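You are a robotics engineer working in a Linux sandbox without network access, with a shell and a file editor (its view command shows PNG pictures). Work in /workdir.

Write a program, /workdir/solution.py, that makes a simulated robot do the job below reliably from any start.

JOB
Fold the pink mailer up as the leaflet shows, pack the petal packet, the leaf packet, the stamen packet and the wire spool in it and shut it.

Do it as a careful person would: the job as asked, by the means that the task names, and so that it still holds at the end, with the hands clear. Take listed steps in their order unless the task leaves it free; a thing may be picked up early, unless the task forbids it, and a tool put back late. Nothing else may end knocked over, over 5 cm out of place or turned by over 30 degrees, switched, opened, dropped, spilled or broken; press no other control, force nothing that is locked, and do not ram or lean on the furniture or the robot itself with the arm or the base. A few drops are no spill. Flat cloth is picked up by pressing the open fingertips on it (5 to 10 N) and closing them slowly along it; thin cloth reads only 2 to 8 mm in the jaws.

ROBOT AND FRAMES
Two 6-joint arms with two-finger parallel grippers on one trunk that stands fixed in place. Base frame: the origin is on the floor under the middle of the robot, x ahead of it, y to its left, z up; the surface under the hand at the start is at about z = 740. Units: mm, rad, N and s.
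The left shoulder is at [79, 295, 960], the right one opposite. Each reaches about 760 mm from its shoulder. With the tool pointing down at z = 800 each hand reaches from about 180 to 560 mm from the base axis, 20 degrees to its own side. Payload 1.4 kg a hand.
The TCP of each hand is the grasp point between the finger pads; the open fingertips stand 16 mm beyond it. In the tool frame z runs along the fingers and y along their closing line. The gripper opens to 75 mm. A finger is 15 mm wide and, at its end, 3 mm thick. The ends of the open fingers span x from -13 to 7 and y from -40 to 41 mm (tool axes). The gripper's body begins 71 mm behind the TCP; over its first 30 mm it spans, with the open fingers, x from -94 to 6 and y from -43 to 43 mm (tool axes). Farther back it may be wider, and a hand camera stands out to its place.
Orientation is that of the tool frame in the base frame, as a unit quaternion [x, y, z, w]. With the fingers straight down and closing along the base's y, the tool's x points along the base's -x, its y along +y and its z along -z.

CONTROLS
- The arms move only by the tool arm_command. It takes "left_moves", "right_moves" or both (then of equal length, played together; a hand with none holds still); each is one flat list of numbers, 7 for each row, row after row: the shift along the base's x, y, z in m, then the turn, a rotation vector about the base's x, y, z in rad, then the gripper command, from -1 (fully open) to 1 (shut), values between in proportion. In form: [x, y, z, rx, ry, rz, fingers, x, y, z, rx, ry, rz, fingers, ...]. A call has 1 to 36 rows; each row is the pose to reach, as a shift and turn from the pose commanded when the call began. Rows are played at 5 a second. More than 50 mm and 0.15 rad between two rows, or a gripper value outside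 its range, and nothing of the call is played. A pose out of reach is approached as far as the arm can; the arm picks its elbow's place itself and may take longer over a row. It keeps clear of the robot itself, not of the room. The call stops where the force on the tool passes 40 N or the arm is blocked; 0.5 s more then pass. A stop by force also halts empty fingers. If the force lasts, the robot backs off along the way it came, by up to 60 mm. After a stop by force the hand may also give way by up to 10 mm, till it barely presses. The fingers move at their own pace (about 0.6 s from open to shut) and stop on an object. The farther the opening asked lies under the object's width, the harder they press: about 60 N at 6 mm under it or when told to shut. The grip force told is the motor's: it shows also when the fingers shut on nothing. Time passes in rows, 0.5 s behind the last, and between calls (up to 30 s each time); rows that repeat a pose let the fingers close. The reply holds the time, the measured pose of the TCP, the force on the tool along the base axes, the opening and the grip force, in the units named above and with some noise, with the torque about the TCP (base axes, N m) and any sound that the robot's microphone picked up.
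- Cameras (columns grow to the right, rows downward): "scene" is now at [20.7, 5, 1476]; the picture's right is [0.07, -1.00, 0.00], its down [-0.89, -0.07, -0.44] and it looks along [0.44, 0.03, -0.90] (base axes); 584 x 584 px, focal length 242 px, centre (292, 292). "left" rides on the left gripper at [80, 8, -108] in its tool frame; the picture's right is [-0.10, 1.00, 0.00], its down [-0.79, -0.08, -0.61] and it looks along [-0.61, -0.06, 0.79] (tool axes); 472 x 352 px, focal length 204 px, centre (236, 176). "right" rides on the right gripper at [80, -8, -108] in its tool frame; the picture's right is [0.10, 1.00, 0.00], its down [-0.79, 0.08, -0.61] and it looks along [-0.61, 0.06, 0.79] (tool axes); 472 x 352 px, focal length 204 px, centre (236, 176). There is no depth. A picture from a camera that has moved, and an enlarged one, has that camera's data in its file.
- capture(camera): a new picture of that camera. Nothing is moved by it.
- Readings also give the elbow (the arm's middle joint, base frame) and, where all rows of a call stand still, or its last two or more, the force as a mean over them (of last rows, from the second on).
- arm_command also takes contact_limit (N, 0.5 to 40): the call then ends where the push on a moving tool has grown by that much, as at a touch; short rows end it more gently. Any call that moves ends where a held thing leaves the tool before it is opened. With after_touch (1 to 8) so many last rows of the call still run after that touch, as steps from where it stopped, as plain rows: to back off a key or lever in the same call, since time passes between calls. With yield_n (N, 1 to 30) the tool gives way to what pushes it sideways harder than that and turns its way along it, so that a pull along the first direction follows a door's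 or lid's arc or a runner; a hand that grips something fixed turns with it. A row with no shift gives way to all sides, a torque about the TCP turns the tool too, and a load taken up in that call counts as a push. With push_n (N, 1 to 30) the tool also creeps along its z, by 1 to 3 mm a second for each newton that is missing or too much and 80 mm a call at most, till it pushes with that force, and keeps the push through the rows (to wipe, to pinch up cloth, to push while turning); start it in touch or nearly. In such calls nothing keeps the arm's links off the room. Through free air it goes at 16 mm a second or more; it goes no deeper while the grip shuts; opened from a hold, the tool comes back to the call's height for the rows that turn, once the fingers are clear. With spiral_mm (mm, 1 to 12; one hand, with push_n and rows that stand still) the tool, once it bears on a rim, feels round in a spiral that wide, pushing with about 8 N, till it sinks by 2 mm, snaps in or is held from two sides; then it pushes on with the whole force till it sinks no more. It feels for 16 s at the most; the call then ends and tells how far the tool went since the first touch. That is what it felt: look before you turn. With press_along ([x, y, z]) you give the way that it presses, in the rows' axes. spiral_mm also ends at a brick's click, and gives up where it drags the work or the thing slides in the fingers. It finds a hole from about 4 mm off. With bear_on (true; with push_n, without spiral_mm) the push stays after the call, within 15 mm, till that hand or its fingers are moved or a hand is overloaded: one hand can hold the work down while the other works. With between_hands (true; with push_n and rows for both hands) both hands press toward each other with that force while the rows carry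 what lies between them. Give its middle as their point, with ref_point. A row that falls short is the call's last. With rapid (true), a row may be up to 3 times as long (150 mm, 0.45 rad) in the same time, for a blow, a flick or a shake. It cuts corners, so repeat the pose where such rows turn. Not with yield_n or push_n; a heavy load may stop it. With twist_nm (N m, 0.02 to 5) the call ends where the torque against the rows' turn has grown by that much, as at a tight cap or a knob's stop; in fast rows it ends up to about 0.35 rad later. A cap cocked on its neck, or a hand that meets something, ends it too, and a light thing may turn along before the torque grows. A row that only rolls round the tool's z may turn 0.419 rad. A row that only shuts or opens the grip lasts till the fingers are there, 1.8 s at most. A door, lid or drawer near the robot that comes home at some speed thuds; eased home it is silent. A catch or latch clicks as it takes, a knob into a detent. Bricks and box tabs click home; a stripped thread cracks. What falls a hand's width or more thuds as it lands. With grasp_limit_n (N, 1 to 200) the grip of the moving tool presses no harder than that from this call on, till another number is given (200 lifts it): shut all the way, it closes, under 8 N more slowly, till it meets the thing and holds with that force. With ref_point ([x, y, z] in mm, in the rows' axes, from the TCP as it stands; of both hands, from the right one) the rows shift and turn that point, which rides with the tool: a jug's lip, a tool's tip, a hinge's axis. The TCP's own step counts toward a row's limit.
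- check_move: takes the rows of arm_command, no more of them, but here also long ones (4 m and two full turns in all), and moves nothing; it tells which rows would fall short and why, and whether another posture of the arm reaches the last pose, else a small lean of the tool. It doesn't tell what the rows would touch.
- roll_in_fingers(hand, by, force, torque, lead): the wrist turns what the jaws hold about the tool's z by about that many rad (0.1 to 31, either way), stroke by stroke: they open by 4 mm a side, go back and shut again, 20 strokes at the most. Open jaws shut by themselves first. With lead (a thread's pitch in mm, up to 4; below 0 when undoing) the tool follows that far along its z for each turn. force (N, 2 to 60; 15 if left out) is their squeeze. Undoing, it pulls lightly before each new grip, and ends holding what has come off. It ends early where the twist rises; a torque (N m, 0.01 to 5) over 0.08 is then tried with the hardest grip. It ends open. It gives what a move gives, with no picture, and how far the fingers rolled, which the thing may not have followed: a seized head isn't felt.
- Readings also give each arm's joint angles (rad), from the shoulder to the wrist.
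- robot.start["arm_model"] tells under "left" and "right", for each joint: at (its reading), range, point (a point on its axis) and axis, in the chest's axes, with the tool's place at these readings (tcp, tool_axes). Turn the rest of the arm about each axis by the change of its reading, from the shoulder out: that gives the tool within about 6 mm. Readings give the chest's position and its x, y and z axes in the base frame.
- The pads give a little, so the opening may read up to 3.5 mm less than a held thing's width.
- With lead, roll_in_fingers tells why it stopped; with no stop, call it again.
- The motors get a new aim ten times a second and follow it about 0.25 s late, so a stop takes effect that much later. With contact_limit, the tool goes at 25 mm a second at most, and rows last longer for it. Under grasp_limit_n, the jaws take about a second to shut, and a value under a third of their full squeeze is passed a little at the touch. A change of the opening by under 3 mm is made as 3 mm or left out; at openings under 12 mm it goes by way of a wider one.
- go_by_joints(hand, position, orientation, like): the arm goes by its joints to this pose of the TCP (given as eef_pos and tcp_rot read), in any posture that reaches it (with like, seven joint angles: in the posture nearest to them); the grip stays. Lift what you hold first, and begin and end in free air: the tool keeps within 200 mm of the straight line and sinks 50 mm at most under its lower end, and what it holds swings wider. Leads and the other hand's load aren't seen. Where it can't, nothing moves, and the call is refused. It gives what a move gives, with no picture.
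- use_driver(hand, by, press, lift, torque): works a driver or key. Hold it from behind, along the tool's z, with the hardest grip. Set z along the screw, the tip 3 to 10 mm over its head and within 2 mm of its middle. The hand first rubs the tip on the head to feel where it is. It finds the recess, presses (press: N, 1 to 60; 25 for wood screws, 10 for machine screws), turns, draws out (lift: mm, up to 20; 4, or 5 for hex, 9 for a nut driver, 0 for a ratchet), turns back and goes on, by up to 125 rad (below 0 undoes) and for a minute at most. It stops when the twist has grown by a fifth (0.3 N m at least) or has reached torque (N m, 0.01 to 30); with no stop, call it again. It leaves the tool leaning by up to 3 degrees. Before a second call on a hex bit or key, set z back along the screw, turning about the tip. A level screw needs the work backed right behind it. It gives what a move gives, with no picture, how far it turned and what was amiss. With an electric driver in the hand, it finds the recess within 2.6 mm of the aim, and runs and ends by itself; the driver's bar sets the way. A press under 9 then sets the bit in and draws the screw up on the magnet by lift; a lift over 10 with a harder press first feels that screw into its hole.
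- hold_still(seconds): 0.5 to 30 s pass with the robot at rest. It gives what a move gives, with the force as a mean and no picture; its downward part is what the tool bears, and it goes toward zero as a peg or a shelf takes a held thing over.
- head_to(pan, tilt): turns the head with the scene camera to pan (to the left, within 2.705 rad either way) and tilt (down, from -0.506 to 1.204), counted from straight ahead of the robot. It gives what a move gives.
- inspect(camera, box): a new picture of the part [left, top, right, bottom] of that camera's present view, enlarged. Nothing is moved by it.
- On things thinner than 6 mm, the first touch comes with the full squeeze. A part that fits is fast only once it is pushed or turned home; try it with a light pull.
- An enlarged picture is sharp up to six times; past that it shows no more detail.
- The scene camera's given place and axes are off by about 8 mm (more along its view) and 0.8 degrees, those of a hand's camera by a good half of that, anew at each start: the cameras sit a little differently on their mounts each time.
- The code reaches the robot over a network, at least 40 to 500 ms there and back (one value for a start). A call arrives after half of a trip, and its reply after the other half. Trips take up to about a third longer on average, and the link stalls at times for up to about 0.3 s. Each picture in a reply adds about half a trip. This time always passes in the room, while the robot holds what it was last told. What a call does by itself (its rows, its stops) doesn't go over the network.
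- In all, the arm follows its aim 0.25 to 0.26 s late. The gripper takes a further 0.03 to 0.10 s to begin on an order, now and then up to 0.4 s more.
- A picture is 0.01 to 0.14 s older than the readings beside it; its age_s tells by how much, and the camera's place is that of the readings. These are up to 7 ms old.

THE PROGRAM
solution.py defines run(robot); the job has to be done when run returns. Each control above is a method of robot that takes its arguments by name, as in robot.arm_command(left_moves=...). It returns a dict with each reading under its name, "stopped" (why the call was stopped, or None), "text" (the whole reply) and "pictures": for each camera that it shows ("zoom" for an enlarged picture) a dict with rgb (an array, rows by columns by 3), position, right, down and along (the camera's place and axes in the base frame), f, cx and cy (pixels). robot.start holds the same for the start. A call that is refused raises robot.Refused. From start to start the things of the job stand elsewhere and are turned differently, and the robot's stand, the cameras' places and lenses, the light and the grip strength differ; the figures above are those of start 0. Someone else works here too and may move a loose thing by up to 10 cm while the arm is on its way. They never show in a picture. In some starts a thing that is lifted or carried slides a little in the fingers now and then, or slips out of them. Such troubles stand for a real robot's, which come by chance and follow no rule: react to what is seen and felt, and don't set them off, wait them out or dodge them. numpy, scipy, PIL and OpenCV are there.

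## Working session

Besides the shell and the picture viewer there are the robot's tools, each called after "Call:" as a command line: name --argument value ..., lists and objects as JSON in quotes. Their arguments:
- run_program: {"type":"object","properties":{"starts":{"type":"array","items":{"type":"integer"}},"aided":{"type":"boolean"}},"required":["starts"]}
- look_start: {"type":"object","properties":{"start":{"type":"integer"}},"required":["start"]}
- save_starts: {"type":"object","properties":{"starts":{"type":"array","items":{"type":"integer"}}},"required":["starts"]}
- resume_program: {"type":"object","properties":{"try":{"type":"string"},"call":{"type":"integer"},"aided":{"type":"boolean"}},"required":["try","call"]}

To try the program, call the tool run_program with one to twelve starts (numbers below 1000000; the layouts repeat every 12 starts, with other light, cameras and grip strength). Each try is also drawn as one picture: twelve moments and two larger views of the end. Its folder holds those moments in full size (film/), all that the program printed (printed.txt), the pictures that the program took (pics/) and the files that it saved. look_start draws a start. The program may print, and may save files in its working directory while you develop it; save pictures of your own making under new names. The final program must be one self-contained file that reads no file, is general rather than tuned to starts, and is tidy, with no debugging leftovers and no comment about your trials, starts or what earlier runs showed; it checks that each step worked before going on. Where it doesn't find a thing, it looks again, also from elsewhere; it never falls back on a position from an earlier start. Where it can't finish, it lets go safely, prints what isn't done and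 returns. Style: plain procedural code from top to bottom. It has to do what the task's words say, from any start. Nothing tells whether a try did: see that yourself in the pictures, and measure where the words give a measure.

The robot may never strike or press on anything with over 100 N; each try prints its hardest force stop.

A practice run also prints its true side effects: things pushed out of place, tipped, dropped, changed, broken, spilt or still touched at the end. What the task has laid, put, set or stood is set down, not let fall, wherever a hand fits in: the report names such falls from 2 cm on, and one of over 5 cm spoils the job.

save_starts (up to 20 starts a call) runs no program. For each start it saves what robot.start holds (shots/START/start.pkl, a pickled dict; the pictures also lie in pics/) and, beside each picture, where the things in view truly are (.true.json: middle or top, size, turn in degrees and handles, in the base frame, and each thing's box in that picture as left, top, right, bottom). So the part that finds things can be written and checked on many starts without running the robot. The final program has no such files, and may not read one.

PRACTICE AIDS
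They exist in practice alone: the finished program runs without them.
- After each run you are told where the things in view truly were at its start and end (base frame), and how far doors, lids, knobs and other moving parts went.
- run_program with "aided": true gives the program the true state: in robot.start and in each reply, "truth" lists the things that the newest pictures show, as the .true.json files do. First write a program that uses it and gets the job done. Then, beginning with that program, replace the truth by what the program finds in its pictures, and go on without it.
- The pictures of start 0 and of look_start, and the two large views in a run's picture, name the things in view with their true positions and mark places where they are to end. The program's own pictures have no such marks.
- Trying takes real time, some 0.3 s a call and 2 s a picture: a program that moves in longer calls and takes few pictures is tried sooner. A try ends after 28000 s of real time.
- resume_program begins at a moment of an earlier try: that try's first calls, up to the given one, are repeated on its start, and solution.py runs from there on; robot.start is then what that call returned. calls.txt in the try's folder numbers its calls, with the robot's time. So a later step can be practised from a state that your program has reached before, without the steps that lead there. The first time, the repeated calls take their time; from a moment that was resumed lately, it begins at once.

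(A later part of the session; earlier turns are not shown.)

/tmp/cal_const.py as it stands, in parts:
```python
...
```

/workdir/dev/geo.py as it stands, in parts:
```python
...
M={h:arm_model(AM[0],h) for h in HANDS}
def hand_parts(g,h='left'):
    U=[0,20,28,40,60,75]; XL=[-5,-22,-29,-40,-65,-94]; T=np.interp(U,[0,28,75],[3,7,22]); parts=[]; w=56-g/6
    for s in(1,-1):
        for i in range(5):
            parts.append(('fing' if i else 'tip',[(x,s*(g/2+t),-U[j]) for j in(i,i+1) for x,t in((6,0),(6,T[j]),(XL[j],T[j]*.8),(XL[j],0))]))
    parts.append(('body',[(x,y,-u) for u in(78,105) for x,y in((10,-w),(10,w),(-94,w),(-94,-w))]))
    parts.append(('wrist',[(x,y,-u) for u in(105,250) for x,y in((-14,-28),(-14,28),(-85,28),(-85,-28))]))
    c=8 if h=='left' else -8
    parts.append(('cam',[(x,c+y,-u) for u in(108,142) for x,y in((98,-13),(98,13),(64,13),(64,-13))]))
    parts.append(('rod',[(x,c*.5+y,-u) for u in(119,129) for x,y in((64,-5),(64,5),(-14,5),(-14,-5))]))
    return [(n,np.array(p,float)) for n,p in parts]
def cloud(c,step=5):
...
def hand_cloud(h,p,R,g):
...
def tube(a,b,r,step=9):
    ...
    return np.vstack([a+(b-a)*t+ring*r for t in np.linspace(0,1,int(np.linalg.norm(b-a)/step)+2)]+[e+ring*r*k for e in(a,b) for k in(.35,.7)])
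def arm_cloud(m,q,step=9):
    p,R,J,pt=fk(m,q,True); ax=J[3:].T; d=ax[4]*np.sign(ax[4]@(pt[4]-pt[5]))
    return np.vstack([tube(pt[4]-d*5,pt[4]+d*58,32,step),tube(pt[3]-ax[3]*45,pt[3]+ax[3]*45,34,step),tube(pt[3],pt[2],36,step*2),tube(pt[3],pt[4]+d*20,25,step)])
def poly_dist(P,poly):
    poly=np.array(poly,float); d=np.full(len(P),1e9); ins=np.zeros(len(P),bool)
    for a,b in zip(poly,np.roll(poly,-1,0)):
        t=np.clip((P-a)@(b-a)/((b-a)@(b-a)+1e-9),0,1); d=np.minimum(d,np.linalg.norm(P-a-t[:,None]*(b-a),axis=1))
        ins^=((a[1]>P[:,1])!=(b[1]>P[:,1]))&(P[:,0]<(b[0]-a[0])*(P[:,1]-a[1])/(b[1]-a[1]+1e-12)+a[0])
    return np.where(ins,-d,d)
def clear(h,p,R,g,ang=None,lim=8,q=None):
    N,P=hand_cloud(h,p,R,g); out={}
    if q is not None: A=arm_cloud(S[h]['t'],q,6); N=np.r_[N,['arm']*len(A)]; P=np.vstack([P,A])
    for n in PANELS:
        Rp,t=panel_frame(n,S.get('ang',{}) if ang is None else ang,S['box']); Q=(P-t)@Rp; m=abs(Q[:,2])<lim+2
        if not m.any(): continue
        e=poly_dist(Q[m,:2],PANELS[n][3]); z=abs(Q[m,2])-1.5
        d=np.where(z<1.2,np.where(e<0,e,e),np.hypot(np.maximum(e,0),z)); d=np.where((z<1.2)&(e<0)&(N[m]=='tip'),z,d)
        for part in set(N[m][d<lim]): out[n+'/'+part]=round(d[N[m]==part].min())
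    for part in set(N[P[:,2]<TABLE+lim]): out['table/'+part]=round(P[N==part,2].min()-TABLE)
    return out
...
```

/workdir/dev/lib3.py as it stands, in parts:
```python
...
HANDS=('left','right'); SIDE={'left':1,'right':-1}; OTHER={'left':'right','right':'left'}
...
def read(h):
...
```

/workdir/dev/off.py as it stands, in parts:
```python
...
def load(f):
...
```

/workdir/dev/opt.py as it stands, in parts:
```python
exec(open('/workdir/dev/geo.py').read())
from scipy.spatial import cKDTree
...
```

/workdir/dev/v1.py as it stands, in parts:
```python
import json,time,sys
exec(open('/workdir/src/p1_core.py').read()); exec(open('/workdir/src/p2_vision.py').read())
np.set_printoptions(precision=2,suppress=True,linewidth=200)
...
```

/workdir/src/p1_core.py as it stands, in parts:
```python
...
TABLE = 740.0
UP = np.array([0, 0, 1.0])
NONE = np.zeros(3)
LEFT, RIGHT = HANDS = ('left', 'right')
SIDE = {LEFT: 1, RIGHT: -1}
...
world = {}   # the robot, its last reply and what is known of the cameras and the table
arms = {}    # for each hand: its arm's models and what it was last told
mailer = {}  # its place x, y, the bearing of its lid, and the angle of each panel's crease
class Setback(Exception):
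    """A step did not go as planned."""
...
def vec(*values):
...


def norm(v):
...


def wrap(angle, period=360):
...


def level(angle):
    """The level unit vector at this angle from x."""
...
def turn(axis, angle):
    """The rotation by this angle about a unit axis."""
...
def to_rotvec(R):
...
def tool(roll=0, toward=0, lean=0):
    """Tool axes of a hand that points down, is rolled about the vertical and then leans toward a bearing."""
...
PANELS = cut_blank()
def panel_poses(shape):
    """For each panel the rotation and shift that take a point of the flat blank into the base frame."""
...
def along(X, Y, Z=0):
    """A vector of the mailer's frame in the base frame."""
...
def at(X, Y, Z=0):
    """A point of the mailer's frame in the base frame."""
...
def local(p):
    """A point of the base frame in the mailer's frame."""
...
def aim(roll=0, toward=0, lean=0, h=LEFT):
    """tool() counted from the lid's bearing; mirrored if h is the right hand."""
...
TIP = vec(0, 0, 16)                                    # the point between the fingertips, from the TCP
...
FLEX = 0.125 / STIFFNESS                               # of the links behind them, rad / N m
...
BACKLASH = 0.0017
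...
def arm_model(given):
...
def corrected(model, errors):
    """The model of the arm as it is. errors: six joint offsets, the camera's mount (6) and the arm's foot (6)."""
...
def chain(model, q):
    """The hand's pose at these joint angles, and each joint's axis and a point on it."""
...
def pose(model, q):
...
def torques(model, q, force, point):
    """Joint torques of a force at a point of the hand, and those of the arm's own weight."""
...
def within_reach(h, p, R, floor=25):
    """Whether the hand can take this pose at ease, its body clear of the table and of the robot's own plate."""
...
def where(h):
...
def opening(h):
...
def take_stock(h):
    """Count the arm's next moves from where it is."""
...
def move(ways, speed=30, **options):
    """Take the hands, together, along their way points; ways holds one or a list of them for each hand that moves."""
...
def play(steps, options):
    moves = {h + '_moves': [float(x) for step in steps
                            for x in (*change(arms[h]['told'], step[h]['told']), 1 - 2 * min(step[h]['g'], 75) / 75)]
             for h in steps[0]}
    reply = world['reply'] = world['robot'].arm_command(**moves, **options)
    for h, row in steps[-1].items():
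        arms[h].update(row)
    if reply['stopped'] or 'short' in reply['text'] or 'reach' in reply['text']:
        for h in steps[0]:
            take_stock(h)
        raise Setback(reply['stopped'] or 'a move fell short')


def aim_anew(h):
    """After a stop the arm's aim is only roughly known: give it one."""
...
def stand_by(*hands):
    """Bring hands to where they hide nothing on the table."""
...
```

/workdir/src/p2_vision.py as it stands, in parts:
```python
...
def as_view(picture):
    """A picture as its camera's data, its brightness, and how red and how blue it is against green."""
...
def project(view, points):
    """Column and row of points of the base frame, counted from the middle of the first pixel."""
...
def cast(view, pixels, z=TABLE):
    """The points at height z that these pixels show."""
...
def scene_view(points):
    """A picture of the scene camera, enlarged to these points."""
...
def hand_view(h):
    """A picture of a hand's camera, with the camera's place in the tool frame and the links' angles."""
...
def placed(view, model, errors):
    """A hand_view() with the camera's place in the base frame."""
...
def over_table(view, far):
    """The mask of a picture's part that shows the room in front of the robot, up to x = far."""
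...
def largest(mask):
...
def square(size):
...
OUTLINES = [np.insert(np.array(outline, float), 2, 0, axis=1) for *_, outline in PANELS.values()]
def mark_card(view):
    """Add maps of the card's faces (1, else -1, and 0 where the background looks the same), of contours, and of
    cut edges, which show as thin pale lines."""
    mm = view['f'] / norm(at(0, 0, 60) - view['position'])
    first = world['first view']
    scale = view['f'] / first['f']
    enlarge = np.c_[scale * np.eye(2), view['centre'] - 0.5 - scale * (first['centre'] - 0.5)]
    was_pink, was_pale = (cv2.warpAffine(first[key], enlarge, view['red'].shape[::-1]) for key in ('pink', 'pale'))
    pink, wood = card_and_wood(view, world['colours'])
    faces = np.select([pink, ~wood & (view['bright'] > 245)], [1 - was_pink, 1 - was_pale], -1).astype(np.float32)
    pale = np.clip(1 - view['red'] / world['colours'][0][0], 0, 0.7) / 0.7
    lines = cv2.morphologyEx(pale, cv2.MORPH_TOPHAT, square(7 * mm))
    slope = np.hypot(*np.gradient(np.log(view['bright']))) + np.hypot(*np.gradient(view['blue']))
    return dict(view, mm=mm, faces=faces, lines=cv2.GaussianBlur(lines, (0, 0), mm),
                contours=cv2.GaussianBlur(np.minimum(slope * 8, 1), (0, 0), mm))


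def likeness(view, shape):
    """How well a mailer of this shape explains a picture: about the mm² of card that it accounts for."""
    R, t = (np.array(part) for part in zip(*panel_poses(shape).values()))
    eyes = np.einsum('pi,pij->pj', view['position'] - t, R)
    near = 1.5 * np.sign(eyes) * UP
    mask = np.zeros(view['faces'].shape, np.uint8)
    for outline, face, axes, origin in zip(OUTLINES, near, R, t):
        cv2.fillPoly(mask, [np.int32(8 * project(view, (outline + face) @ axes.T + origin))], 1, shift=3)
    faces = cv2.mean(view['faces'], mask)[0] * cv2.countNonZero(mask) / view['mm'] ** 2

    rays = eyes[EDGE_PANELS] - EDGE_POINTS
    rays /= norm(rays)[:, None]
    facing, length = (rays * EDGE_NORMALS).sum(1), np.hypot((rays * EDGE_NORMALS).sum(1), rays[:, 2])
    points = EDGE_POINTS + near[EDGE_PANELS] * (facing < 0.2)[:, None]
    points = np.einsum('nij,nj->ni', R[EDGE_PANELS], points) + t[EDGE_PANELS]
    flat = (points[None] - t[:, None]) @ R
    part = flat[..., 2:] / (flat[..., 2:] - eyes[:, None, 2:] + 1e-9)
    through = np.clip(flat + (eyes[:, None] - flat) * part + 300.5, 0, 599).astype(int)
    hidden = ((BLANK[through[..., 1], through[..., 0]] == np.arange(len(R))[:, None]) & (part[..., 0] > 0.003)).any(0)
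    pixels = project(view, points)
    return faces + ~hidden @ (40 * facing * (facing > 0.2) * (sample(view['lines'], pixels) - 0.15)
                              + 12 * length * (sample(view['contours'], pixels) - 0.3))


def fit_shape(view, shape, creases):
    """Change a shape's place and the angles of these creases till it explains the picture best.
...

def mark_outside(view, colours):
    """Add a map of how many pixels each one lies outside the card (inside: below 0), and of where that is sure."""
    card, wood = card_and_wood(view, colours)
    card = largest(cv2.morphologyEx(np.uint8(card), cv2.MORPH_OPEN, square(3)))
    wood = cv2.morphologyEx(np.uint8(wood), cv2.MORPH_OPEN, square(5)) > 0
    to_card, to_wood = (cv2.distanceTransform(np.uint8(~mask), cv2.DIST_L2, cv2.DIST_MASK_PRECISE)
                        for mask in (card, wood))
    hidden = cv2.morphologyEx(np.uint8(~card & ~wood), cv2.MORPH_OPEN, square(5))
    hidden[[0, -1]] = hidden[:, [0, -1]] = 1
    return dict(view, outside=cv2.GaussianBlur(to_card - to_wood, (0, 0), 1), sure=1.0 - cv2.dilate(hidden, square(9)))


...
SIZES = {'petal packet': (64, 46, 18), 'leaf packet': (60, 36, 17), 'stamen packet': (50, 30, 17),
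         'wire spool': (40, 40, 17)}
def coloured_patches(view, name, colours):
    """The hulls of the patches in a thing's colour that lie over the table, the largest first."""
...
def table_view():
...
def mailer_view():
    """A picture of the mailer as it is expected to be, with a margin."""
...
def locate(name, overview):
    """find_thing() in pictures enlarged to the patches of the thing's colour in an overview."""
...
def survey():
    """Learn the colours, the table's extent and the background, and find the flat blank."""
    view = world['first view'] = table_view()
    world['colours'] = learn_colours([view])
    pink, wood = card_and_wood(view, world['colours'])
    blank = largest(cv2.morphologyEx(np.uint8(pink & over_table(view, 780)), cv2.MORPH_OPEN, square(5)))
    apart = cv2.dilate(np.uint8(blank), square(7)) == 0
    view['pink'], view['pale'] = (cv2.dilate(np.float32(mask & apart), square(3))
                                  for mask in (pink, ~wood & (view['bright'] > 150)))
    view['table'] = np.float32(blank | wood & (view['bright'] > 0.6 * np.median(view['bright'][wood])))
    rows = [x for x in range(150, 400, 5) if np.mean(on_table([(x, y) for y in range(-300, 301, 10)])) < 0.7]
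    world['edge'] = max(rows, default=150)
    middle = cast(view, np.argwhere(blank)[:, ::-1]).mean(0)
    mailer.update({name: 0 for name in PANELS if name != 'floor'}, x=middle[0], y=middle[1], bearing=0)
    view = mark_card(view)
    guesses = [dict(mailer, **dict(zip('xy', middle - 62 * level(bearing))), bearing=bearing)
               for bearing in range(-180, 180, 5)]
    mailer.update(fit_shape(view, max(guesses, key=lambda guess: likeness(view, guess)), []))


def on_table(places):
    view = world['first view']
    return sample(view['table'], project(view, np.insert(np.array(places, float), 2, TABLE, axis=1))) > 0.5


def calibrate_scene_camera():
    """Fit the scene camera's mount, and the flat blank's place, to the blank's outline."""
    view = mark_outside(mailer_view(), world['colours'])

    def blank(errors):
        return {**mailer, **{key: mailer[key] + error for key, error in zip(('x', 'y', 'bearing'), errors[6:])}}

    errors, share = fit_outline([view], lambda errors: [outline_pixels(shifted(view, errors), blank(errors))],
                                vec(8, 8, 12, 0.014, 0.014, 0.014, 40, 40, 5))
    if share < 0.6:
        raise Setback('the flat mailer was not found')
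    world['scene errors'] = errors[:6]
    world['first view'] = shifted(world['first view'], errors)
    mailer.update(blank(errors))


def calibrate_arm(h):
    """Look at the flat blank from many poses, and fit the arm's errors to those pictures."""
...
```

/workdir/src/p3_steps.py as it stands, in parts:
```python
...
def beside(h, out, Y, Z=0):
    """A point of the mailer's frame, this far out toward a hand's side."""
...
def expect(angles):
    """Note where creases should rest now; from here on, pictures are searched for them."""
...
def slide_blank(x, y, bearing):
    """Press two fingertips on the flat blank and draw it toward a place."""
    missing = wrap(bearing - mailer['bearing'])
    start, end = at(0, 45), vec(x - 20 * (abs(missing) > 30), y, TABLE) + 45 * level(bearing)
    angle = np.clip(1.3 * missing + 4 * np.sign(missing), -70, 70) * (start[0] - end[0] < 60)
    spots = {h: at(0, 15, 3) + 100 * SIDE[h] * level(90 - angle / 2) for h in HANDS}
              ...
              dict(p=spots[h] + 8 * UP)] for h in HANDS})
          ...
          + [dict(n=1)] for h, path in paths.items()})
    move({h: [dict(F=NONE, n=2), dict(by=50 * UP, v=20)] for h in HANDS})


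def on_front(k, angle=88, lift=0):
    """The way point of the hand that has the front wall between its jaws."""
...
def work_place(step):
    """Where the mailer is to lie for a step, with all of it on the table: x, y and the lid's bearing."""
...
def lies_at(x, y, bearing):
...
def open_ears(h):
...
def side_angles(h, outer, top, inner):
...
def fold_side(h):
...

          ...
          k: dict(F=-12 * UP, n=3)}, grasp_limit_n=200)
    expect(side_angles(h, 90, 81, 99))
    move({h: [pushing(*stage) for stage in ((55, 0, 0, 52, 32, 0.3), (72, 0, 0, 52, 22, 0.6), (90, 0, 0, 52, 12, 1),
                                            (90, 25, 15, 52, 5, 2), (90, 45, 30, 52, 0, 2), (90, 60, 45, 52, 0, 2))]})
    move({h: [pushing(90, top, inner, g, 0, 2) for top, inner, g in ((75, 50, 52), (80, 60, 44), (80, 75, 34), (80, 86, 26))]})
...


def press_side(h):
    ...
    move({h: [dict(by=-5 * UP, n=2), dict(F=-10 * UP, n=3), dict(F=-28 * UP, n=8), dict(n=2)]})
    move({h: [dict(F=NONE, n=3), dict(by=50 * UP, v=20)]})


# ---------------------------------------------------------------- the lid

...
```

```bash
cd /workdir; cat > src/p4_things.py <<'E'
# ---------------------------------------------------------------- the things to pack

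# For each thing, in the order of packing: where the fingertips come down in the box, how far they then slide, the
# hand's lean, and how far in front of the thing's middle they grip it.
SLOTS = {'petal packet': ((-41, 0), (0, 0), 30, 5), 'leaf packet': ((14, 0), (-19, 0), 30, 4),
         'stamen packet': ((46, 8), (0, 6), 35, 10), 'wire spool': ((45, -27), (0, 4), 18, 0)}
GRIP_HEIGHT = 6


def nearer_hand(place):
    return LEFT if place[1] > 0 else RIGHT


def find_things():
    """Note the place of each thing that lies in view outside the box."""
    overview = table_view()
    places = {name: locate(name, overview) for name in SIZES if name not in world['packed']}
    world['things'] = {name: place for name, place in places.items() if place is not None}


def free_of_others(name, points, margin):
    return all(norm(np.array(points)[:, :2] - place[:2]).min() > np.hypot(*SIZES[other][:2]) / 2 + margin
               for other, place in world['things'].items() if other != name)


def choose_grip(h, name, place, leans, exact, ahead=0):
    """A way point for the open hand round a thing, the hand's roll and lean, and its roll against the thing.
    If exact, the jaws close squarely on the long sides."""
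    length, width, _ = SIZES[name]
    if length == width:
        twists = [(wrap(roll - place[2]), width) for roll in (0, -30, 30, -60, 60, -90, 90, -120, 120)]
    else:
        twists = [(twist + flip, span) for twist, span in [(0, width)] + [(12, width), (-12, width), (90, length)] * (not exact)
                  for flip in (0, 180)]
    for (twist, span), lean in ((twist, lean) for twist in twists for lean in leans):
        roll = place[2] + twist
        p, R = vec(*place[:2], TABLE + GRIP_HEIGHT) - ahead * level(roll), tool(roll, roll + 180, lean)
        g = min(span + 28, 75)
        if (free_of_others(name, [p + R[:, 1] * g / 2, p - R[:, 1] * g / 2], 10)
                and within_reach(h, p, R) and within_reach(h, p + 40 * UP, R)):
            return dict(p=p, R=R, g=g, at=NONE), span, twist, lean
    return None


def take_thing(h, name, *manner):
    """Hover over a thing till the hand's camera shows it at rest, grip it and lift it a little."""
    place = world['things'][name]
    grip = choose_grip(h, name, place, *manner)
    for _ in range(4):
        if grip is None:
            break
        move({h: [dict(grip[0], by=40 * UP, swing=True), dict(n=1)]}, speed=40)
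        seen = find_thing(placed(hand_view(h), arms[h]['true'], arms[h]['errors']), name, arms[h]['colours'])
        if seen is None:
            break
        seen[2] = place[2] + wrap(seen[2] - place[2], 180) * (name != 'wire spool')
        before, place, grip = grip, seen, choose_grip(h, name, seen, *manner)
        if grip and norm(grip[0]['p'] - before[0]['p']) < 12 and norm(to_rotvec(grip[0]['R'] @ before[0]['R'].T)) < 0.25:
            point, span, twist, lean = grip
            move({h: [dict(point, by=28 * UP, n=2), dict(point, v=12)]})
            move({h: dict(g=0, n=7)}, grasp_limit_n=12)
            if not -7 < opening(h) - span < 6:
                break
            move({h: dict(by=28 * UP, v=14)})
            return twist, lean
    raise Setback(f'the {name} could not be gripped')


def set_down(h, name, way, clearance):
    """Carry what the hand holds along way points, set it down and let go."""
    move({h: way}, speed=25)
    if opening(h) < SIZES[name][1] - 8:
        raise Setback(f'the {name} has slipped out')
    move({h: [dict(F=-1.0 * UP, n=2), dict(g=opening(h) + clearance, n=4), dict(F=NONE, n=1), dict(by=90 * UP, v=18)]})


def park(name):
    """Put a thing aside, out of the way of the folding and ready to be packed."""
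    h = nearer_hand(world['things'][name])
    spots = [vec(max(365, world['edge'] + 60) + x, y * SIDE[h], TABLE + GRIP_HEIGHT)
             for y in (440, 480) for x in (0, 105, 50, 150)]
    spots = [spot for spot in spots if free_of_others(name, [spot], 55)
             and on_table([spot[:2] + 35 * level(bearing)[:2] for bearing in (0, 90, 180, 270)]).all()]
    if not spots:
        raise Setback(f'there is no room for the {name}')
    twist, lean = take_thing(h, name, (15, 0, 30, -20, 40), False)
    rolls = (-30 * SIDE[h], 0) if name == 'wire spool' else sorted((wrap(twist), wrap(twist + 180)), key=abs)
    poses = [(spot, tool(roll + off, roll + off + 180, lean)) for off in (0, 25, -25, 50, -50, 90)
             for spot in spots for roll in rolls]
    p, R = next((pose for pose in poses if within_reach(h, *pose)), (arms[h]['p'] - 28 * UP, arms[h]['R']))
    set_down(h, name, [dict(p=p + 28 * UP, R=R, swing=True), dict(p=p, v=10)], 20)


def packing_grip(name):
    """choose_grip()'s last arguments for a grip that fits into the box."""
    return SLOTS[name][2:3], True, SLOTS[name][3]


def pack(name):
    """Take a thing, lift it over the side wall and set it down in its slot."""
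    h, ((X, Y), slide, lean, _) = nearer_hand(world['things'][name]), SLOTS[name]
    take_thing(h, name, *packing_grip(name))
    set_down(h, name, [dict(p=beside(h, 190, Y - 15, 34), R=aim(0, 180, lean), swing=True),
                       dict(p=beside(h, 170, Y - 15, 88)), dict(p=at(X, Y - 15, 88)), dict(p=at(X, Y, 84), v=8),
                       dict(p=at(X, Y, 30), v=12), dict(by=-UP * (25 - GRIP_HEIGHT), v=7),
                       dict(by=along(*slide), n=5), dict(by=-2 * UP, n=2)], 9)


def in_box(view, name):
    for hull in coloured_patches(view, name, world['colours']):
        X, Y, _ = local(cast(view, hull[:, 0], TABLE + 20).mean(0))
        if abs(X) < 80 and abs(Y) < 50:
            return True
    return False


E
cat > src/p5_main.py <<'E'
# ---------------------------------------------------------------- the job

def begin(robot):
    world.update({'robot': robot, 'reply': robot.start, 'scene': as_view(robot.start['pictures']['scene']),
                  'scene errors': np.zeros(6), 'creased': set(), 'clicks': 0, 'tabs': dict.fromkeys(HANDS, 0),
                  'things': {}, 'packed': [], 'calibrated': False})
    for h in HANDS:
        model = arm_model(robot.start['arm_model'][h])
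        arms[h] = dict(read=model, true=model, errors=np.zeros(18), F=NONE, at=NONE, way=np.zeros(6))
        take_stock(h)


def calibrate():
    """Bring the cameras and the arms into one frame, with the flat blank as their gauge."""
    stand_by()
    survey()
    calibrate_scene_camera()
    before = dict(mailer)
    for h in HANDS:
        calibrate_arm(h)
    look()
    if np.hypot(mailer['x'] - before['x'], mailer['y'] - before['y']) > 6:
        raise Setback('the blank was moved meanwhile')
    world['calibrated'] = True


def locked(h):
    return world['tabs'][h] >= 2


def look():
    """See where the mailer is, how its creases stand and what lies in it."""
    stand_by()
    fixed = {name for h in filter(locked, HANDS)
             for name in ('front', 'back', h + ' front ear', h + ' back ear', *side_angles(h, 0, 0, 0))}
    for name in fixed:
        mailer[name] = 81 if 'top' in name else 99 if 'inner' in name else 90
    view = find_mailer([name for name in PANELS if name in world['creased'] - fixed])
    if all(map(locked, HANDS)) and mailer['tuck'] < 40:
        world['packed'] = [name for name in SIZES if in_box(view, name)]


def lid_in_way(h):
    return mailer['back'] < 82 or mailer[h + ' wing'] > 6 or mailer['back'] + mailer['lid'] > 92


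def next_step():
    """The first step of the job that is still to do, and its arguments; None when all is done."""
    if not world['calibrated']:
        return calibrate,
    unlocked = [h for h in (RIGHT, LEFT) if not locked(h)]
    if len(unlocked) == 2 and not any('ear' in name for name in world['creased']):
        if 'front' not in world['creased']:
            find_things()
            for name, (x, y, _) in sorted(world['things'].items(), key=lambda thing: -abs(thing[1][1])):
                if abs(y) < 410:
                    return park, name
        if mailer['front'] < 35 and not lies_at(*work_place('front')):
            return slide_blank, *work_place('front')
        if mailer['front'] < 70:
            return fold_front,
        if mailer['back'] < 30:
            return raise_back,
        if mailer['back'] < 76:
            return (fold_back,) if lies_at(*work_place('back')) else (bring, 'back')
    for h in unlocked:
        if open_ears(h):
            return fold_ears, h
    for h in unlocked:
        if mailer[h + ' outer'] < 30:
            return right_lid if lid_in_way(h) else raise_side, h
    for h in unlocked[::-1]:
        if mailer[h + ' outer'] > 80 and mailer[h + ' top'] + mailer[h + ' inner'] > 150:
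            return press_side, h
        return right_lid if lid_in_way(h) else fold_side, h
    for name in SLOTS:
        if name not in world['packed']:
            find_things()
            if name not in world['things']:
                raise Setback(f'the {name} is not in view')
            place = world['things'][name]
            return pack if choose_grip(nearer_hand(place), name, place, *packing_grip(name)) else park, name
    if mailer['tuck'] < 45:
        return fold_tuck,
    if min(mailer[h + ' wing'] for h in HANDS) < 70 or mailer['lid'] < 20:
        return fold_wings,
    if mailer['lid'] < 84:
        return shut_lid,
    return None


def let_go():
    """After a setback: open the jaws a little, draw both hands back from the work and aim the arms anew."""
    for h in HANDS:
        take_stock(h)
    for h in HANDS:
        if norm(arms[h]['p'][:2] - (210, 470 * SIDE[h])) > 40:
            for way in (dict(g=min(opening(h) + 25, 75), n=4), dict(by=-70 * arms[h]['R'][:, 2], v=15), dict(by=40 * UP)):
                try:
                    move({h: way})
                except Setback:
                    pass
        aim_anew(h)


def run(robot):
    begin(robot)
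    tries, setbacks = {}, 0
    while setbacks < 12:
        try:
            if world['calibrated']:
                look()
            step = next_step()
            if step is None:
                print('The mailer is folded, packed and shut.')
                return
            tries[step] = tries.get(step, 0) + 1
            if tries[step] > (10 if step[0] is slide_blank else 4):
                break
            perform(step)
        except (Setback, robot.Refused) as setback:
            print('Setback:', setback)
            setbacks += 1
            let_go()
    print('Not done')


def perform(step):
    step[0](*step[1:])
E
python3 - <<'E'
s=open('/workdir/src/p2_vision.py').read()
s=s.replace('''def likeness(view, shape):
    """How well a mailer of this shape explains a picture: about the mm² of card that it accounts for."""
    R, t = (np.array(part) for part in zip(*panel_poses(shape).values()))
    eyes = np.einsum('pi,pij->pj', view['position'] - t, R)
    near = 1.5 * np.sign(eyes) * UP
    mask = np.zeros(view['faces'].shape, np.uint8)
    for outline, face, axes, origin in zip(OUTLINES, near, R, t):
        cv2.fillPoly(mask, [np.int32(8 * project(view, (outline + face) @ axes.T + origin))], 1, shift=3)
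    faces = cv2.mean(view['faces'], mask)[0] * cv2.countNonZero(mask) / view['mm'] ** 2

''','''def silhouette(view, poses):
    mask = np.zeros(view['faces'].shape, np.uint8)
    for outline, (R, t) in zip(OUTLINES, poses.values()):
        face = 1.5 * np.sign((view['position'] - t) @ R[:, 2]) * UP
        cv2.fillPoly(mask, [np.int32(8 * project(view, (outline + face) @ R.T + t))], 1, shift=3)
    return mask


def likeness(view, shape):
    """How well a mailer of this shape explains a picture: about the mm² of card that it accounts for."""
    poses = panel_poses(shape)
    mask = silhouette(view, poses)
    faces = cv2.mean(view['faces'], mask)[0] * cv2.countNonZero(mask) / view['mm'] ** 2

    R, t = (np.array(part) for part in zip(*poses.values()))
    eyes = np.einsum('pi,pij->pj', view['position'] - t, R)
    near = 1.5 * np.sign(eyes) * UP
''')
s=s.replace('''def mark_outside(''','''def unexplained(view, shape):
    """The share of the card in a picture that lies outside a shape."""
    card = largest(cv2.morphologyEx(np.uint8(view['faces'] > 0), cv2.MORPH_OPEN, square(5)))
    return 1 - cv2.dilate(silhouette(view, panel_poses(shape)), square(4 * view['mm']))[card].mean() if card.any() else 1


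def search(view, shapes):
    """The place, anywhere in a picture, at which one of these shapes fits best."""
    def middle(mask):
        return cast(view, np.argwhere(mask)[:, ::-1].mean(0), TABLE + 20)

    card = largest(cv2.morphologyEx(np.uint8((view['faces'] > 0) & over_table(view, 800)), cv2.MORPH_OPEN, square(3)))
    if not card.any():
        raise Setback('the mailer is not in view')
    guesses = [dict(shape, x=420, y=0, bearing=bearing) for shape in shapes for bearing in range(-180, 180, 6)]
    for guess in guesses:
        guess['x'], guess['y'], _ = (420, 0, 0) + middle(card) - middle(silhouette(view, panel_poses(guess)))
    return fit_shape(view, max(guesses, key=lambda guess: likeness(view, guess)), [])


def mark_outside(''')
a=s.index("    middle = cast(view, np.argwhere(blank)"); b=s.index("def on_table")
s=s[:a]+'''    mailer.update(search(mark_card(view), [{name: 0 for name in PANELS if name != 'floor'}]))


def find_mailer(creases):
    """Fit the mailer's place and these creases to a new picture, which is returned. If the mailer is not as
    expected, it is searched for on the whole table, also in the shape that it was last seen in."""
    for again in (False, True):
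        if again:
            mailer.update(search(mark_card(table_view()), [mailer, world['last seen']]))
        view = mark_card(mailer_view())
        mailer.update(fit_shape(view, dict(mailer), creases))
        if unexplained(view, mailer) < 0.04:
            break
    world['last seen'] = dict(mailer)
    return view


'''+s[b:]
s=s.replace("mm = view['f'] / norm(at(0, 0, 60) - view['position'])","mm = view['f'] / norm(vec(420, 0, TABLE + 60) - view['position'])")
s=s.replace("    mailer.update(blank(errors))\n","    mailer.update(blank(errors))\n    world['last seen'] = dict(mailer)\n")
open('/workdir/src/p2_vision.py','w').write(s)
s=open('/workdir/src/p1_core.py').read()
s=s.replace("""    for h, row in steps[-1].items():
        arms[h].update(row)
""","""    world['clicks'] += (reply.get('heard') or '').count('click')
    for h, row in steps[-1].items():
        arms[h].update(row)
""")
open('/workdir/src/p1_core.py','w').write(s)
s=open('/workdir/src/p3_steps.py').read()
s=s.replace("""    move({h: [dict(F=NONE, n=2), dict(by=50 * UP, v=20)] for h in HANDS})
""","""    move({h: [dict(F=NONE, n=2), dict(by=50 * UP, v=20)] for h in HANDS})
    mailer['bearing'] += 0.7 * angle
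    mailer['x'], mailer['y'], _ = end - along(0, 45)
""")
s=s.replace("""    expect(side_angles(h, 90, 81, 99))
""","""    expect(side_angles(h, 90, 81, 99))
    world['clicks'] = world['tabs'][h] = 0
""")
s=s.replace("""    move({h: [dict(F=NONE, n=3), dict(by=50 * UP, v=20)]})

""","""    move({h: [dict(F=NONE, n=3), dict(by=50 * UP, v=20)]})
    world['tabs'][h], world['clicks'] = world['tabs'][h] + world['clicks'], 0

""")
open('/workdir/src/p3_steps.py','w').write(s)
E
cat > src/harness.py <<'E'
# ======== dev harness
import pickle,sys,time,base64,zlib,traceback
np.set_printoptions(precision=1,suppress=True,linewidth=220)
LOG=open('log.txt','w'); DEV=dict(truth={},shown={},rec=[],calls=0,states={},stop=None,zoom=(),resume=None,hook=None)
def log(*a): print(*a,file=LOG,flush=True)
SHORT={'front wall':'front','back wall':'back','lid':'lid','tuck flap':'tuck'}
for _s in HANDS: SHORT.update({_s+' outer wall':_s+' outer',_s+' wall top':_s+' top',_s+' inner wall':_s+' inner',_s+' front ear':_s+' front ear',_s+' back ear':_s+' back ear',_s+' lid wing':_s+' wing'})
def ab(k): return k.replace('left ','L').replace('right ','R').replace('front ear','fe').replace('back ear','be').replace('outer','O').replace('inner','I').replace('top','S').replace('wing','W').replace('front','F').replace('back','K').replace('bearing','b')
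def short(s): return ' '.join('%s=%.0f'%(ab(k),v) for k,v in s.items() if abs(v)>.6)
def iv(v): return '(%s)'%','.join('%.0f'%x for x in v)
def true_shape():
    d={SHORT[n[12:]]:t['now'] for n,t in DEV['truth'].items() if 'now' in t}; t=DEV['truth'].get('pink mailer')
    if t:
        d.update(x=t['centre'][0],y=t['centre'][1],bearing=wrap(t['yaw']+90),tilt=t['tilt'])
        if 'gauge' in DEV: d['x'],d['y'],_=mine(vec(d['x'],d['y'],0)); d['bearing']=wrap(d['bearing']+DEV['gauge'][0])
    return d
def mine(p): a,t,m=DEV['gauge']; return turn(UP,a)@(np.array(p,float)-t)+m
def true_things():
    s=true_shape(); out=[]
    for n in SIZES:
        t=DEV['truth'].get(n)
        if t and 'gauge' in DEV:
            p=mine(t['centre']); l=(p-vec(s['x'],s['y'],TABLE))@turn(UP,s['bearing']-90)
            out.append('%s%s%s'%(n[:2],'in'+iv([*l,wrap(t['yaw']-s['bearing'],180)]) if norm(l[:2])<110 else iv([*p[:2],p[2]-TABLE,wrap(t['yaw'],180)]),' tilt%d'%t['tilt'] if t['tilt']>3 else ''))
    return out
def news():
    s=true_shape(); ch={k:v for k,v in s.items() if abs(v-DEV['shown'].get(k,0))>1.6}; DEV['shown'].update(ch)
    return ' '.join('%s=%.0f'%(ab(k),v) for k,v in ch.items())
class Spy:
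    def __init__(s,r): s.r=r; s.start=r.start; s.Refused=r.Refused; s.note(r.start)
    def note(s,r):
        for t in r.get('truth',[]): DEV['truth'][t['name']]=t
    def __getattr__(s,n):
        def f(**k):
            r=getattr(s.r,n)(**k); s.note(r); DEV['calls']+=1
            if n in('inspect','capture'):
                p=list(r['pictures'].values())[0]; DEV['rec'].append(dict(call=DEV['calls'],by=sys._getframe(2).f_code.co_name,kind=k['camera'],pic={a:b for a,b in p.items() if a!='rgb'},truth=true_shape(),mailer=dict(mailer)))
            else:
                extra=[l for l in r['text'].splitlines() if l.startswith(('heard','stopped')) or 'reach' in l or 'leant' in l or 'short' in l]
                if extra: log('  NOTE',DEV['calls'],extra)
            return r
        return f
def who():
    f=sys._getframe(2); names=[]
    while f and f.f_code.co_name not in('perform','run'):
        if f.f_code.co_name not in('move','play','<module>','_play','wait'): names.append('%s:%d'%(f.f_code.co_name,f.f_lineno-f.f_code.co_firstlineno))
        f=f.f_back
    return names
_play=play
def play(steps,options):
    names=who(); want={h:steps[-1][h]['p'] for h in steps[0]}
    try: _play(steps,options)
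    finally:
        if names and not any(n.startswith(('stand_by','calibrate')) for n in names):
            log('  #%d %s'%(DEV['calls'],names[0]),*['%s%s e%s g%.0f'%(h[0],iv(local(where(h)[0])),iv((where(h)[0]-want[h])@turn(UP,mailer['bearing']-90)),opening(h)) for h in want],'|',news())
    if any(n.split(':')[0] in DEV['zoom'] or n in DEV['zoom'] for n in names[:1]): scene_view([at(0,0,50)+190*level(b) for b in(0,90,180,270)])
_wait=wait
def wait(seconds): _wait(seconds); log('  #%d wait |'%DEV['calls'],news())
def state():
    w={k:v for k,v in world.items() if k not in('robot','reply','scene','first view')}; f=world['first view']
    w['first view']={k:(np.uint8(v) if k in('pink','pale','table') else v) for k,v in f.items() if k not in('red','blue','bright')}
    return base64.b85encode(zlib.compress(pickle.dumps(dict(world=w,mailer=dict(mailer),gauge=DEV.get('gauge'),arms={h:{k:arms[h].get(k) for k in('read','errors','colours')} for h in HANDS})))).decode()
_look=look
def look():
    _look(); t=true_shape()
    if 'gauge' not in DEV and 'x' in t:
        m=DEV['cal']; DEV['gauge']=(wrap(m['bearing']-t['bearing']),vec(t['x'],t['y'],0),vec(m['x'],m['y'],0)); t=true_shape()
    DEV['shown']=dict(t); DEV['states'][DEV['calls']]=state(); dump()
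    log('LOOK #%d t=%.0f'%(DEV['calls'],world['reply']['time_s']),short(mailer),'u%.3f'%DEV.get('un',0),'| ERR',' '.join('%s%+.0f'%(ab(k),wrap(mailer[k]-v)) for k,v in t.items() if k in mailer and abs(wrap(mailer[k]-v))>(2 if k in('x','y','bearing') else 4)),*([x for x in true_things() if 'in(' in x or 'tilt' in x]),world['packed'] or '')
_un=unexplained
def unexplained(view,shape): DEV['un']=_un(view,shape); return DEV['un']
_csc=calibrate_scene_camera
def calibrate_scene_camera(): _csc(); DEV['cal']=dict(mailer)
_ft=find_things
def find_things(): _ft(); log('  things',*['%s%s'%(n[:2],iv(p)) for n,p in world['things'].items()],'| true',*true_things())
_f1=find_thing
def find_thing(view,name,colours):
    p=_f1(view,name,colours)
    if 'q' in view: log('  hand sees',name[:2],p if p is None else iv(p),'| true',*[x for x in true_things() if x[:2]==name[:2]])
    return p
_perform=perform
class Quit(BaseException): pass
def perform(step):
    if DEV['stop'] and DEV['stop'](step): raise Quit
    log('STEP',step[0].__name__,*[a if isinstance(a,str) else '%.0f'%a for a in step[1:]])
    try: _perform(step)
    except Setback as e: log('SETBACK',e); raise
def dump(): pickle.dump(dict(rec=DEV['rec'],states=DEV['states']),open('rec.pkl','wb'))
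_begin=begin
def begin(robot):
    _begin(robot)
    if DEV['resume']:
        d=pickle.loads(zlib.decompress(base64.b85decode(DEV['resume']))); world.update(d['world']); mailer.update(d['mailer']); DEV['gauge']=d['gauge']; world['calibrated']=True
        for k in('pink','pale','table'): world['first view'][k]=np.float32(world['first view'][k])
        for h in HANDS:
            a=arms[h]; a.update(d['arms'][h]); a['true']=corrected(a['read'],a['errors']); take_stock(h); aim_anew(h)
        if DEV['hook']: DEV['hook']()
_run=run
def run(robot):
    try: _run(Spy(robot))
    except Quit: log('QUIT')
    except Exception: log('CRASH',traceback.format_exc()); raise
    finally: dump(); log('END t=%.0f'%world['reply']['time_s'],short(true_shape()),*true_things())
E
cat > src/b.sh <<'E'
#!/bin/bash
# b.sh ['dev python code'] [RUN CALL]: dev build
cd /workdir/src; cat p1_core.py p2_vision.py p3_steps.py p4_things.py p5_main.py harness.py > ../solution.py
echo "$1" >> ../solution.py
if [ -n "$2" ]; then python3 -c "
import pickle,glob;d=pickle.load(open(glob.glob('/workdir/runs/$2/rec.pkl')[0],'rb'))['states'];print('DEV[\"resume\"]=%r'%d[$3])" >> ../solution.py; fi
python3 -m pyflakes ../solution.py 2>/dev/null | grep -v redefinition | head; python3 -m py_compile ../solution.py
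E
chmod +x src/b.sh; src/b.sh; grep -rh "heard" runs/031_start0/log.txt runs/034_start0/log.txt | head -3; python3 - <<'E'
import pickle
d=pickle.load(open('/workdir/shots/0/start.pkl','rb')); print(list(d)); print(d['pictures']['scene'].keys()); print(d['text'][-600:])
E
```

```text
NOTE 491.5 ['heard: click, click']
['stopped', 'text', 'time_s', 'chest position', 'chest axes', 'head pan, tilt', 'heard', 'truth', 'pictures']
NOTE 605.5 ['heard: click, click']
['stopped', 'text', 'time_s', 'left_eef_pos', 'left_tcp_rot', 'left_wrist_force', 'left_ft_torque', 'left_opening', 'left_finger_force', 'left_joint angles', 'left_elbow', 'right_eef_pos', 'right_tcp_rot', 'right_wrist_force', 'right_ft_torque', 'right_opening', 'right_finger_force', 'right_joint angles', 'right_elbow', 'chest position', 'chest axes', 'head pan, tilt', 'pictures', 'arm_model']
dict_keys(['position', 'right', 'down', 'along', 'f', 'cx', 'cy', 'age_s', 'rgb'])
e: [0.0, 0.01, 0.03]
left_opening: 75.0
left_finger_force: 0.1
left_joint angles: [0.244, 0.18, 0.0, 1.749, 1.211, 1.58, 0.236]
left_elbow: [125.3, 284.1, 1219.9]
right_eef_pos: [256.2, -86.7, 993.9]
right_tcp_rot: [-0.006, 1.0, 0.005, -0.003]
right_wrist_force: [0.2, 0.7, -0.3]
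right_ft_torque: [0.03, 0.0, 0.01]
right_opening: 75.0
right_finger_force: 0.2
right_joint angles: [0.721, 0.187, 0.0, 1.566, 1.386, 1.559, 0.709]
right_elbow: [112.1, -254.0, 1219.1]
chest position: [0.1, -0.1, 960.0]
chest axes: [[1.0, 0.0004, 0.0], [-0.0004, 1.0, 0.0], [0.0, 0.0, 1.0]]
head pan, tilt: [0.073, 1.112]
```

```bash
cd /workdir; cat > dev/geo2.py <<'E'
# hand/arm clouds for the new source
from scipy.spatial import cKDTree
V=vec
def unit(v): return v/norm(v)
_g=open('/workdir/dev/geo.py').read(); exec(_g[_g.index('def hand_parts'):_g.index('def arm_cloud')]); exec(_g[_g.index('def poly_dist'):_g.index('def clear')])
def arm_cloud(m,q,step=9):
    p,R,ax,pt=chain(m,q); d=ax[4]*np.sign(ax[4]@(pt[4]-pt[5]))
    return np.vstack([tube(pt[4]-d*5,pt[4]+d*58,32,step),tube(pt[3]-ax[3]*45,pt[3]+ax[3]*45,34,step),tube(pt[3],pt[2],36,step*2),tube(pt[3],pt[4]+d*20,25,step)])
def clear(h,p,R,g,shape,lim=8,q=None):
    N,P=hand_cloud(h,p,R,g); out={}
    if q is not None: A=arm_cloud(arms[h]['true'],q,7); N=np.r_[N,['arm']*len(A)]; P=np.vstack([P,A])
    for n,(Rp,t) in panel_poses(shape).items():
        Q=(P-t)@Rp; m=abs(Q[:,2])<lim+2
        if not m.any(): continue
        e=poly_dist(Q[m,:2],PANELS[n][3]); z=abs(Q[m,2])-1.5
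        d=np.where(z<1.2,e,np.hypot(np.maximum(e,0),z)); d=np.where((z<1.2)&(e<0)&(N[m]=='tip'),z,d)
        for part in set(N[m][d<lim]): out[n+'/'+part]=round(d[N[m]==part].min())
    for part in set(N[P[:,2]<TABLE+lim]): out['table/'+part]=round(P[N==part,2].min()-TABLE)
    return out
def render(hands,shape,az=200,el=35,size=480,scale=.8,ctr=None):
    a,e=np.radians(az),np.radians(el); v=V(np.cos(a)*np.cos(e),np.sin(a)*np.cos(e),np.sin(e)); r=unit(np.cross(UP,v)); u=np.cross(v,r); ctr=at(0,0,60) if ctr is None else ctr
    pts=[];col=[]
    for n,(Rp,t) in panel_poses(shape).items():
        poly=np.array(PANELS[n][3]); lo,hi=poly.min(0),poly.max(0); G=np.stack(np.meshgrid(np.arange(lo[0],hi[0],.7),np.arange(lo[1],hi[1],.7)),-1).reshape(-1,2)
        d=poly_dist(G,poly); G=G[d<0]; pts.append(t+np.c_[G,0*G[:,0]]@Rp.T); col.append(np.where(d[d<0,None]>-1.5,V(90,60,130),V(200,170,245)*(.65+.35*abs(Rp[:,2]@unit(V(.3,.5,1))))))
    for h,p,R,g,q in hands:
        for n,c in hand_parts(g,h):
            P=cloud(c,1.0); pts.append(p+P@R.T); k=V(110,110,110)+(V(60,0,0) if h=='left' else V(0,50,0)); col.append(k*(.55+.6*((P-P.mean(0))@R.T@unit(V(.3,.2,1))/60+.5).clip(0,1))[:,None])
        P=arm_cloud(arms[h]['true'],q,3); pts.append(P); col.append(P*0+(V(150,110,110) if h=='left' else V(110,150,110))*(.8+.4*np.sin(P[:,2:]/25)))
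    P=np.vstack(pts)-ctr; C=np.vstack(col); o=np.argsort(P@v); x=(size/2+scale*P[o]@r).astype(int); y=(size/2-scale*P[o]@u).astype(int); m=(x>=0)&(x<size-1)&(y>=0)&(y<size-1)
    im=np.full((size,size,3),235,np.uint8)
    for dx,dy in((1,0),(0,1),(0,0)): im[y[m]+dy,x[m]+dx]=C[o][m].clip(0,255)
    return im
E
cat > dev/dry2.py <<'E'
# dry2.py START [steps to check...]: dry run without pictures; reports clearances of free-air rows
import sys,pickle,json
import numpy as np
for f in('p1_core','p2_vision','p3_steps','p4_things','p5_main'): exec(compile(open('/workdir/src/%s.py'%f).read(),f,'exec'))
exec(open('/workdir/dev/geo2.py').read())
S0=int(sys.argv[1]); CHECK=sys.argv[2:]; EDGE=[210,210,210,215,260,220,310,295,195,200,210,210][S0]
t=json.load(open('/workdir/shots/%d/pics/000_scene.true.json'%S0)); TR={x['name']:x for x in (t if isinstance(t,list) else t.get('things',t))}
TH={n:vec(*TR[n]['centre'][:2],TR[n]['yaw']) for n in SIZES}
class Fake:
    Refused=KeyboardInterrupt
    def __init__(s): s.start=pickle.load(open('/workdir/shots/0/start.pkl','rb')); s.r={k:v for k,v in s.start.items() if k!='pictures'}; s.r['text']=''; s.t=0; s.n=0
    def arm_command(s,**kw): s.n+=1; return s.r
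    def hold_still(s,seconds): s.t+=seconds; return s.r
    def go_by_joints(s,**k): return s.r
rb=Fake(); worst={}; cur={}
def names():
    f=sys._getframe(2); out=[]
    while f: out.append((f.f_code.co_name,f.f_lineno-f.f_code.co_firstlineno)); f=f.f_back
    return [n for n in out if n[0] not in('move','play')]
_lay=lay_rows
def lay_rows(h,pts,speed):
    keep=dict(arms[h]); out=[]
    for w in pts:
        rs=_lay(h,[w,dict(n=1)] if w is not pts[-1] else [w],speed); rs=rs if w is pts[-1] else rs[:-1]
        for r in rs:
            r['free']=bool(w.get('swing')); p,R=pose(arms[h]['true'],r['q']); e=norm(p-r['p']),np.degrees(norm(to_rotvec(R@r['R'].T)))
            if e[0]>2 or e[1]>4 and not(r['free'] and r is not rs[-1]): k=h[0]+' UNREACH %s:%d'%names()[0]; worst[k]=max(worst.get(k,0),round(sum(e)))
        arms[h].update(rs[-1]); out+=rs
    arms[h].update(keep); return out
_play=play
def play(steps,options):
    nm=names()[0]; tag='%s:%d'%nm; rb.t+=len(steps)*.2+.8
    if cur.get('step') in CHECK or 'all' in CHECK:
      for i,st in enumerate(steps):
        cl={}
        for h in HANDS:
            r=st.get(h,arms[h]); p,R=pose(arms[h]['true'],r['q']); P=hand_cloud(h,*r['told'],r['g'])[1][::3]; cl[h]=np.vstack([P,arm_cloud(arms[h]['read'],r['motors'],16)])
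            if h not in st: continue
            d=np.hypot(np.maximum(P[:,0]-160,0),np.maximum(P[:,2]-850,0)).min(); note={'plate':d} if d<25 else {}
            if r.get('free') or nm[0] in('set_down','take_thing','take_panel') : note.update(clear(h,p,R,r['g'],mailer,lim=12 if r.get('free') else 3,q=r['q']))
            for k,v in note.items(): k='%s %s %s'%(tag,h[0],k); worst[k]=min(worst.get(k,99),round(v))
        d=cKDTree(cl[LEFT]).query(cl[RIGHT],distance_upper_bound=60)[0].min()
        if d<35: worst[tag+' hands']=min(worst.get(tag+' hands',99),round(d))
    for h,r in steps[-1].items():
        a=arms[h]; pu,w=torques(a['read'],r['q'],r['F'],r['at']); q=r['q']-FLEX*(w-pu)+BACKLASH*r['way']; p,R=pose(a['read'],q); g=r['g']
        if g==0: g={'get_under_front':66,'take_thing':cur.get('w',0),'set_down':cur.get('w',0)}.get(nm[0],2)
        rb.r.update({h+'_joint angles':list(np.insert(q,2,0)),h+'_eef_pos':p-R@TIP,h+'_tcp_rot':Rotation.from_matrix(R).as_quat(),h+'_opening':g})
    _play(steps,options)
def calibrate():
    m=TR['pink mailer']; mailer.update({n:0 for n in PANELS if n!='floor'},x=m['centre'][0],y=m['centre'][1],bearing=wrap(m['yaw']+90)); world.update(calibrated=True,edge=EDGE,packed=[]); stand_by()
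    for h in HANDS: arms[h]['colours']=0
def find_mailer(c): pass
def in_box(v,n): return n not in TH
def find_things(): world['things']=dict(TH)
def on_table(p): return np.array([EDGE<x and -650<y<520 for x,y in p])
hand_view=lambda h:0; placed=lambda *a:0
def find_thing(v,n,c): return TH[n].copy()
_cg=choose_grip
def choose_grip(*a):
    r=_cg(*a)
    if r: cur.update(w=r[1],grip=r[1:])
    return r
def perform(step):
    n=cur['step']=step[0].__name__; t0=time.time(); step[0](*step[1:]); note=''
    if n=='press_side' or n=='fold_side': world['tabs'][step[1]]=2
    if n=='pack': del TH[step[1]]
    if n=='park':
        a=arms[nearer_hand(TH[step[1]])]; TH[step[1]]=vec(*a['p'][:2],np.degrees(np.arctan2(-a['R'][0,1],a['R'][1,1]))-cur['grip'][1]); note=(np.round(cur['grip']),TH[step[1]].round())
    stand_by(); print(n,*[a for a in step[1:] if isinstance(a,str)],'t=%.0f n=%d'%(rb.t,rb.n),*note,worst or ''); worst.clear()
import time
if __name__=='__main__': run(rb)
E
time python3 dev/dry2.py 0 all
```

```text
calibrate t=5 n=2 
park petal packet t=26 n=10 [46  0  0] [365. 440.  -0.] 
park stamen packet t=46 n=18 [ 30 180   0] [ 365. -440. -180.] 
park wire spool t=65 n=26 [40. 89. 15.] [ 470. -440.  -59.] 
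park leaf packet t=85 n=34 [ 36 180  15] [ 470.  440. -180.] 
slide_blank t=102 n=39 {'slide_blank:11 l plate': 22, 'slide_blank:11 r plate': 10, 'slide_blank:14 r plate': 18}
slide_blank t=116 n=44 
fold_front t=160 n=56 {'get_under_front:8 r front/tip': 12, 'get_under_front:8 hands': 34, 'get_under_front:10 hands': 7, 'get_under_front:14 hands': 22, 'get_under_front:16 hands': 30, 'pin_floor:2 r front/tip': 4}
raise_back t=207 n=69 {'take_panel:3 l front/tip': -1, 'take_panel:3 l front/fing': -17}
fold_back t=234 n=75 
fold_ears right t=288 n=88 {'l UNREACH take_panel:2': 6, 'take_panel:3 l front/tip': -1, 'take_panel:3 l front/fing': -25, 'fold_ear:15 hands': 26}
fold_ears left t=340 n=101 {'take_panel:3 r front/tip': -1, 'take_panel:3 r front/fing': -25, 'fold_ear:15 hands': 26}
right_lid right t=379 n=115 {'take_panel:3 l front/tip': -1, 'take_panel:3 l front/fing': -25, 'take_panel:3 r right wing/tip': -1, 'take_panel:3 r right wing/fing': -13}
raise_side right t=417 n=127 {'take_panel:3 l front/tip': -1, 'take_panel:3 l front/fing': -25}
raise_side left t=455 n=139 {'take_panel:2 r right inner/cam': -17, 'take_panel:3 r front/tip': -1, 'take_panel:3 r front/fing': -25, 'take_panel:3 r right inner/cam': -17}
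fold_side left t=511 n=156 {'take_panel:2 r right inner/cam': -17, 'take_panel:3 r front/tip': -1, 'take_panel:3 r front/fing': -25, 'take_panel:3 r right inner/cam': -17, 'fold_side:20 l plate': 20}
fold_side right t=568 n=173 {'take_panel:3 l front/tip': -1, 'take_panel:3 l front/fing': -25, 'fold_side:20 r plate': 20}
pack petal packet t=594 n=182 {'set_down:5 l left top/fing': 3, 'set_down:5 l left inner/fing': 2}
pack leaf packet t=621 n=191 
pack stamen packet t=646 n=199 {'take_thing:15 r table/tip': 3, 'take_thing:16 r table/tip': 3, 'set_down:2 r right top/body': -2, 'set_down:2 r right inner/body': 2, 'set_down:2 r floor/tip': 3, 'set_down:2 r right outer/body': 3, 'set_down:5 r floor/tip': 3, 'set_down:5 r right outer/body': 3, 'set_down:5 r right top/body': -3, 'set_down:5 r right inner/body': 2}
pack wire spool t=671 n=207 
fold_tuck t=718 n=221 {'take_panel:3 r front/tip': -1, 'take_panel:3 r front/fing': -16}
fold_wings t=762 n=232 {'take_panel:3 l left wing/tip': -1, 'take_panel:3 l left wing/fing': -7, 'take_panel:3 r right wing/tip': -1, 'take_panel:3 r right wing/fing': -7}
shut_lid t=797 n=240 
The mailer is folded, packed and shut.
real	0m18.347s
user	0m18.380s
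sys	0m0.080s
```

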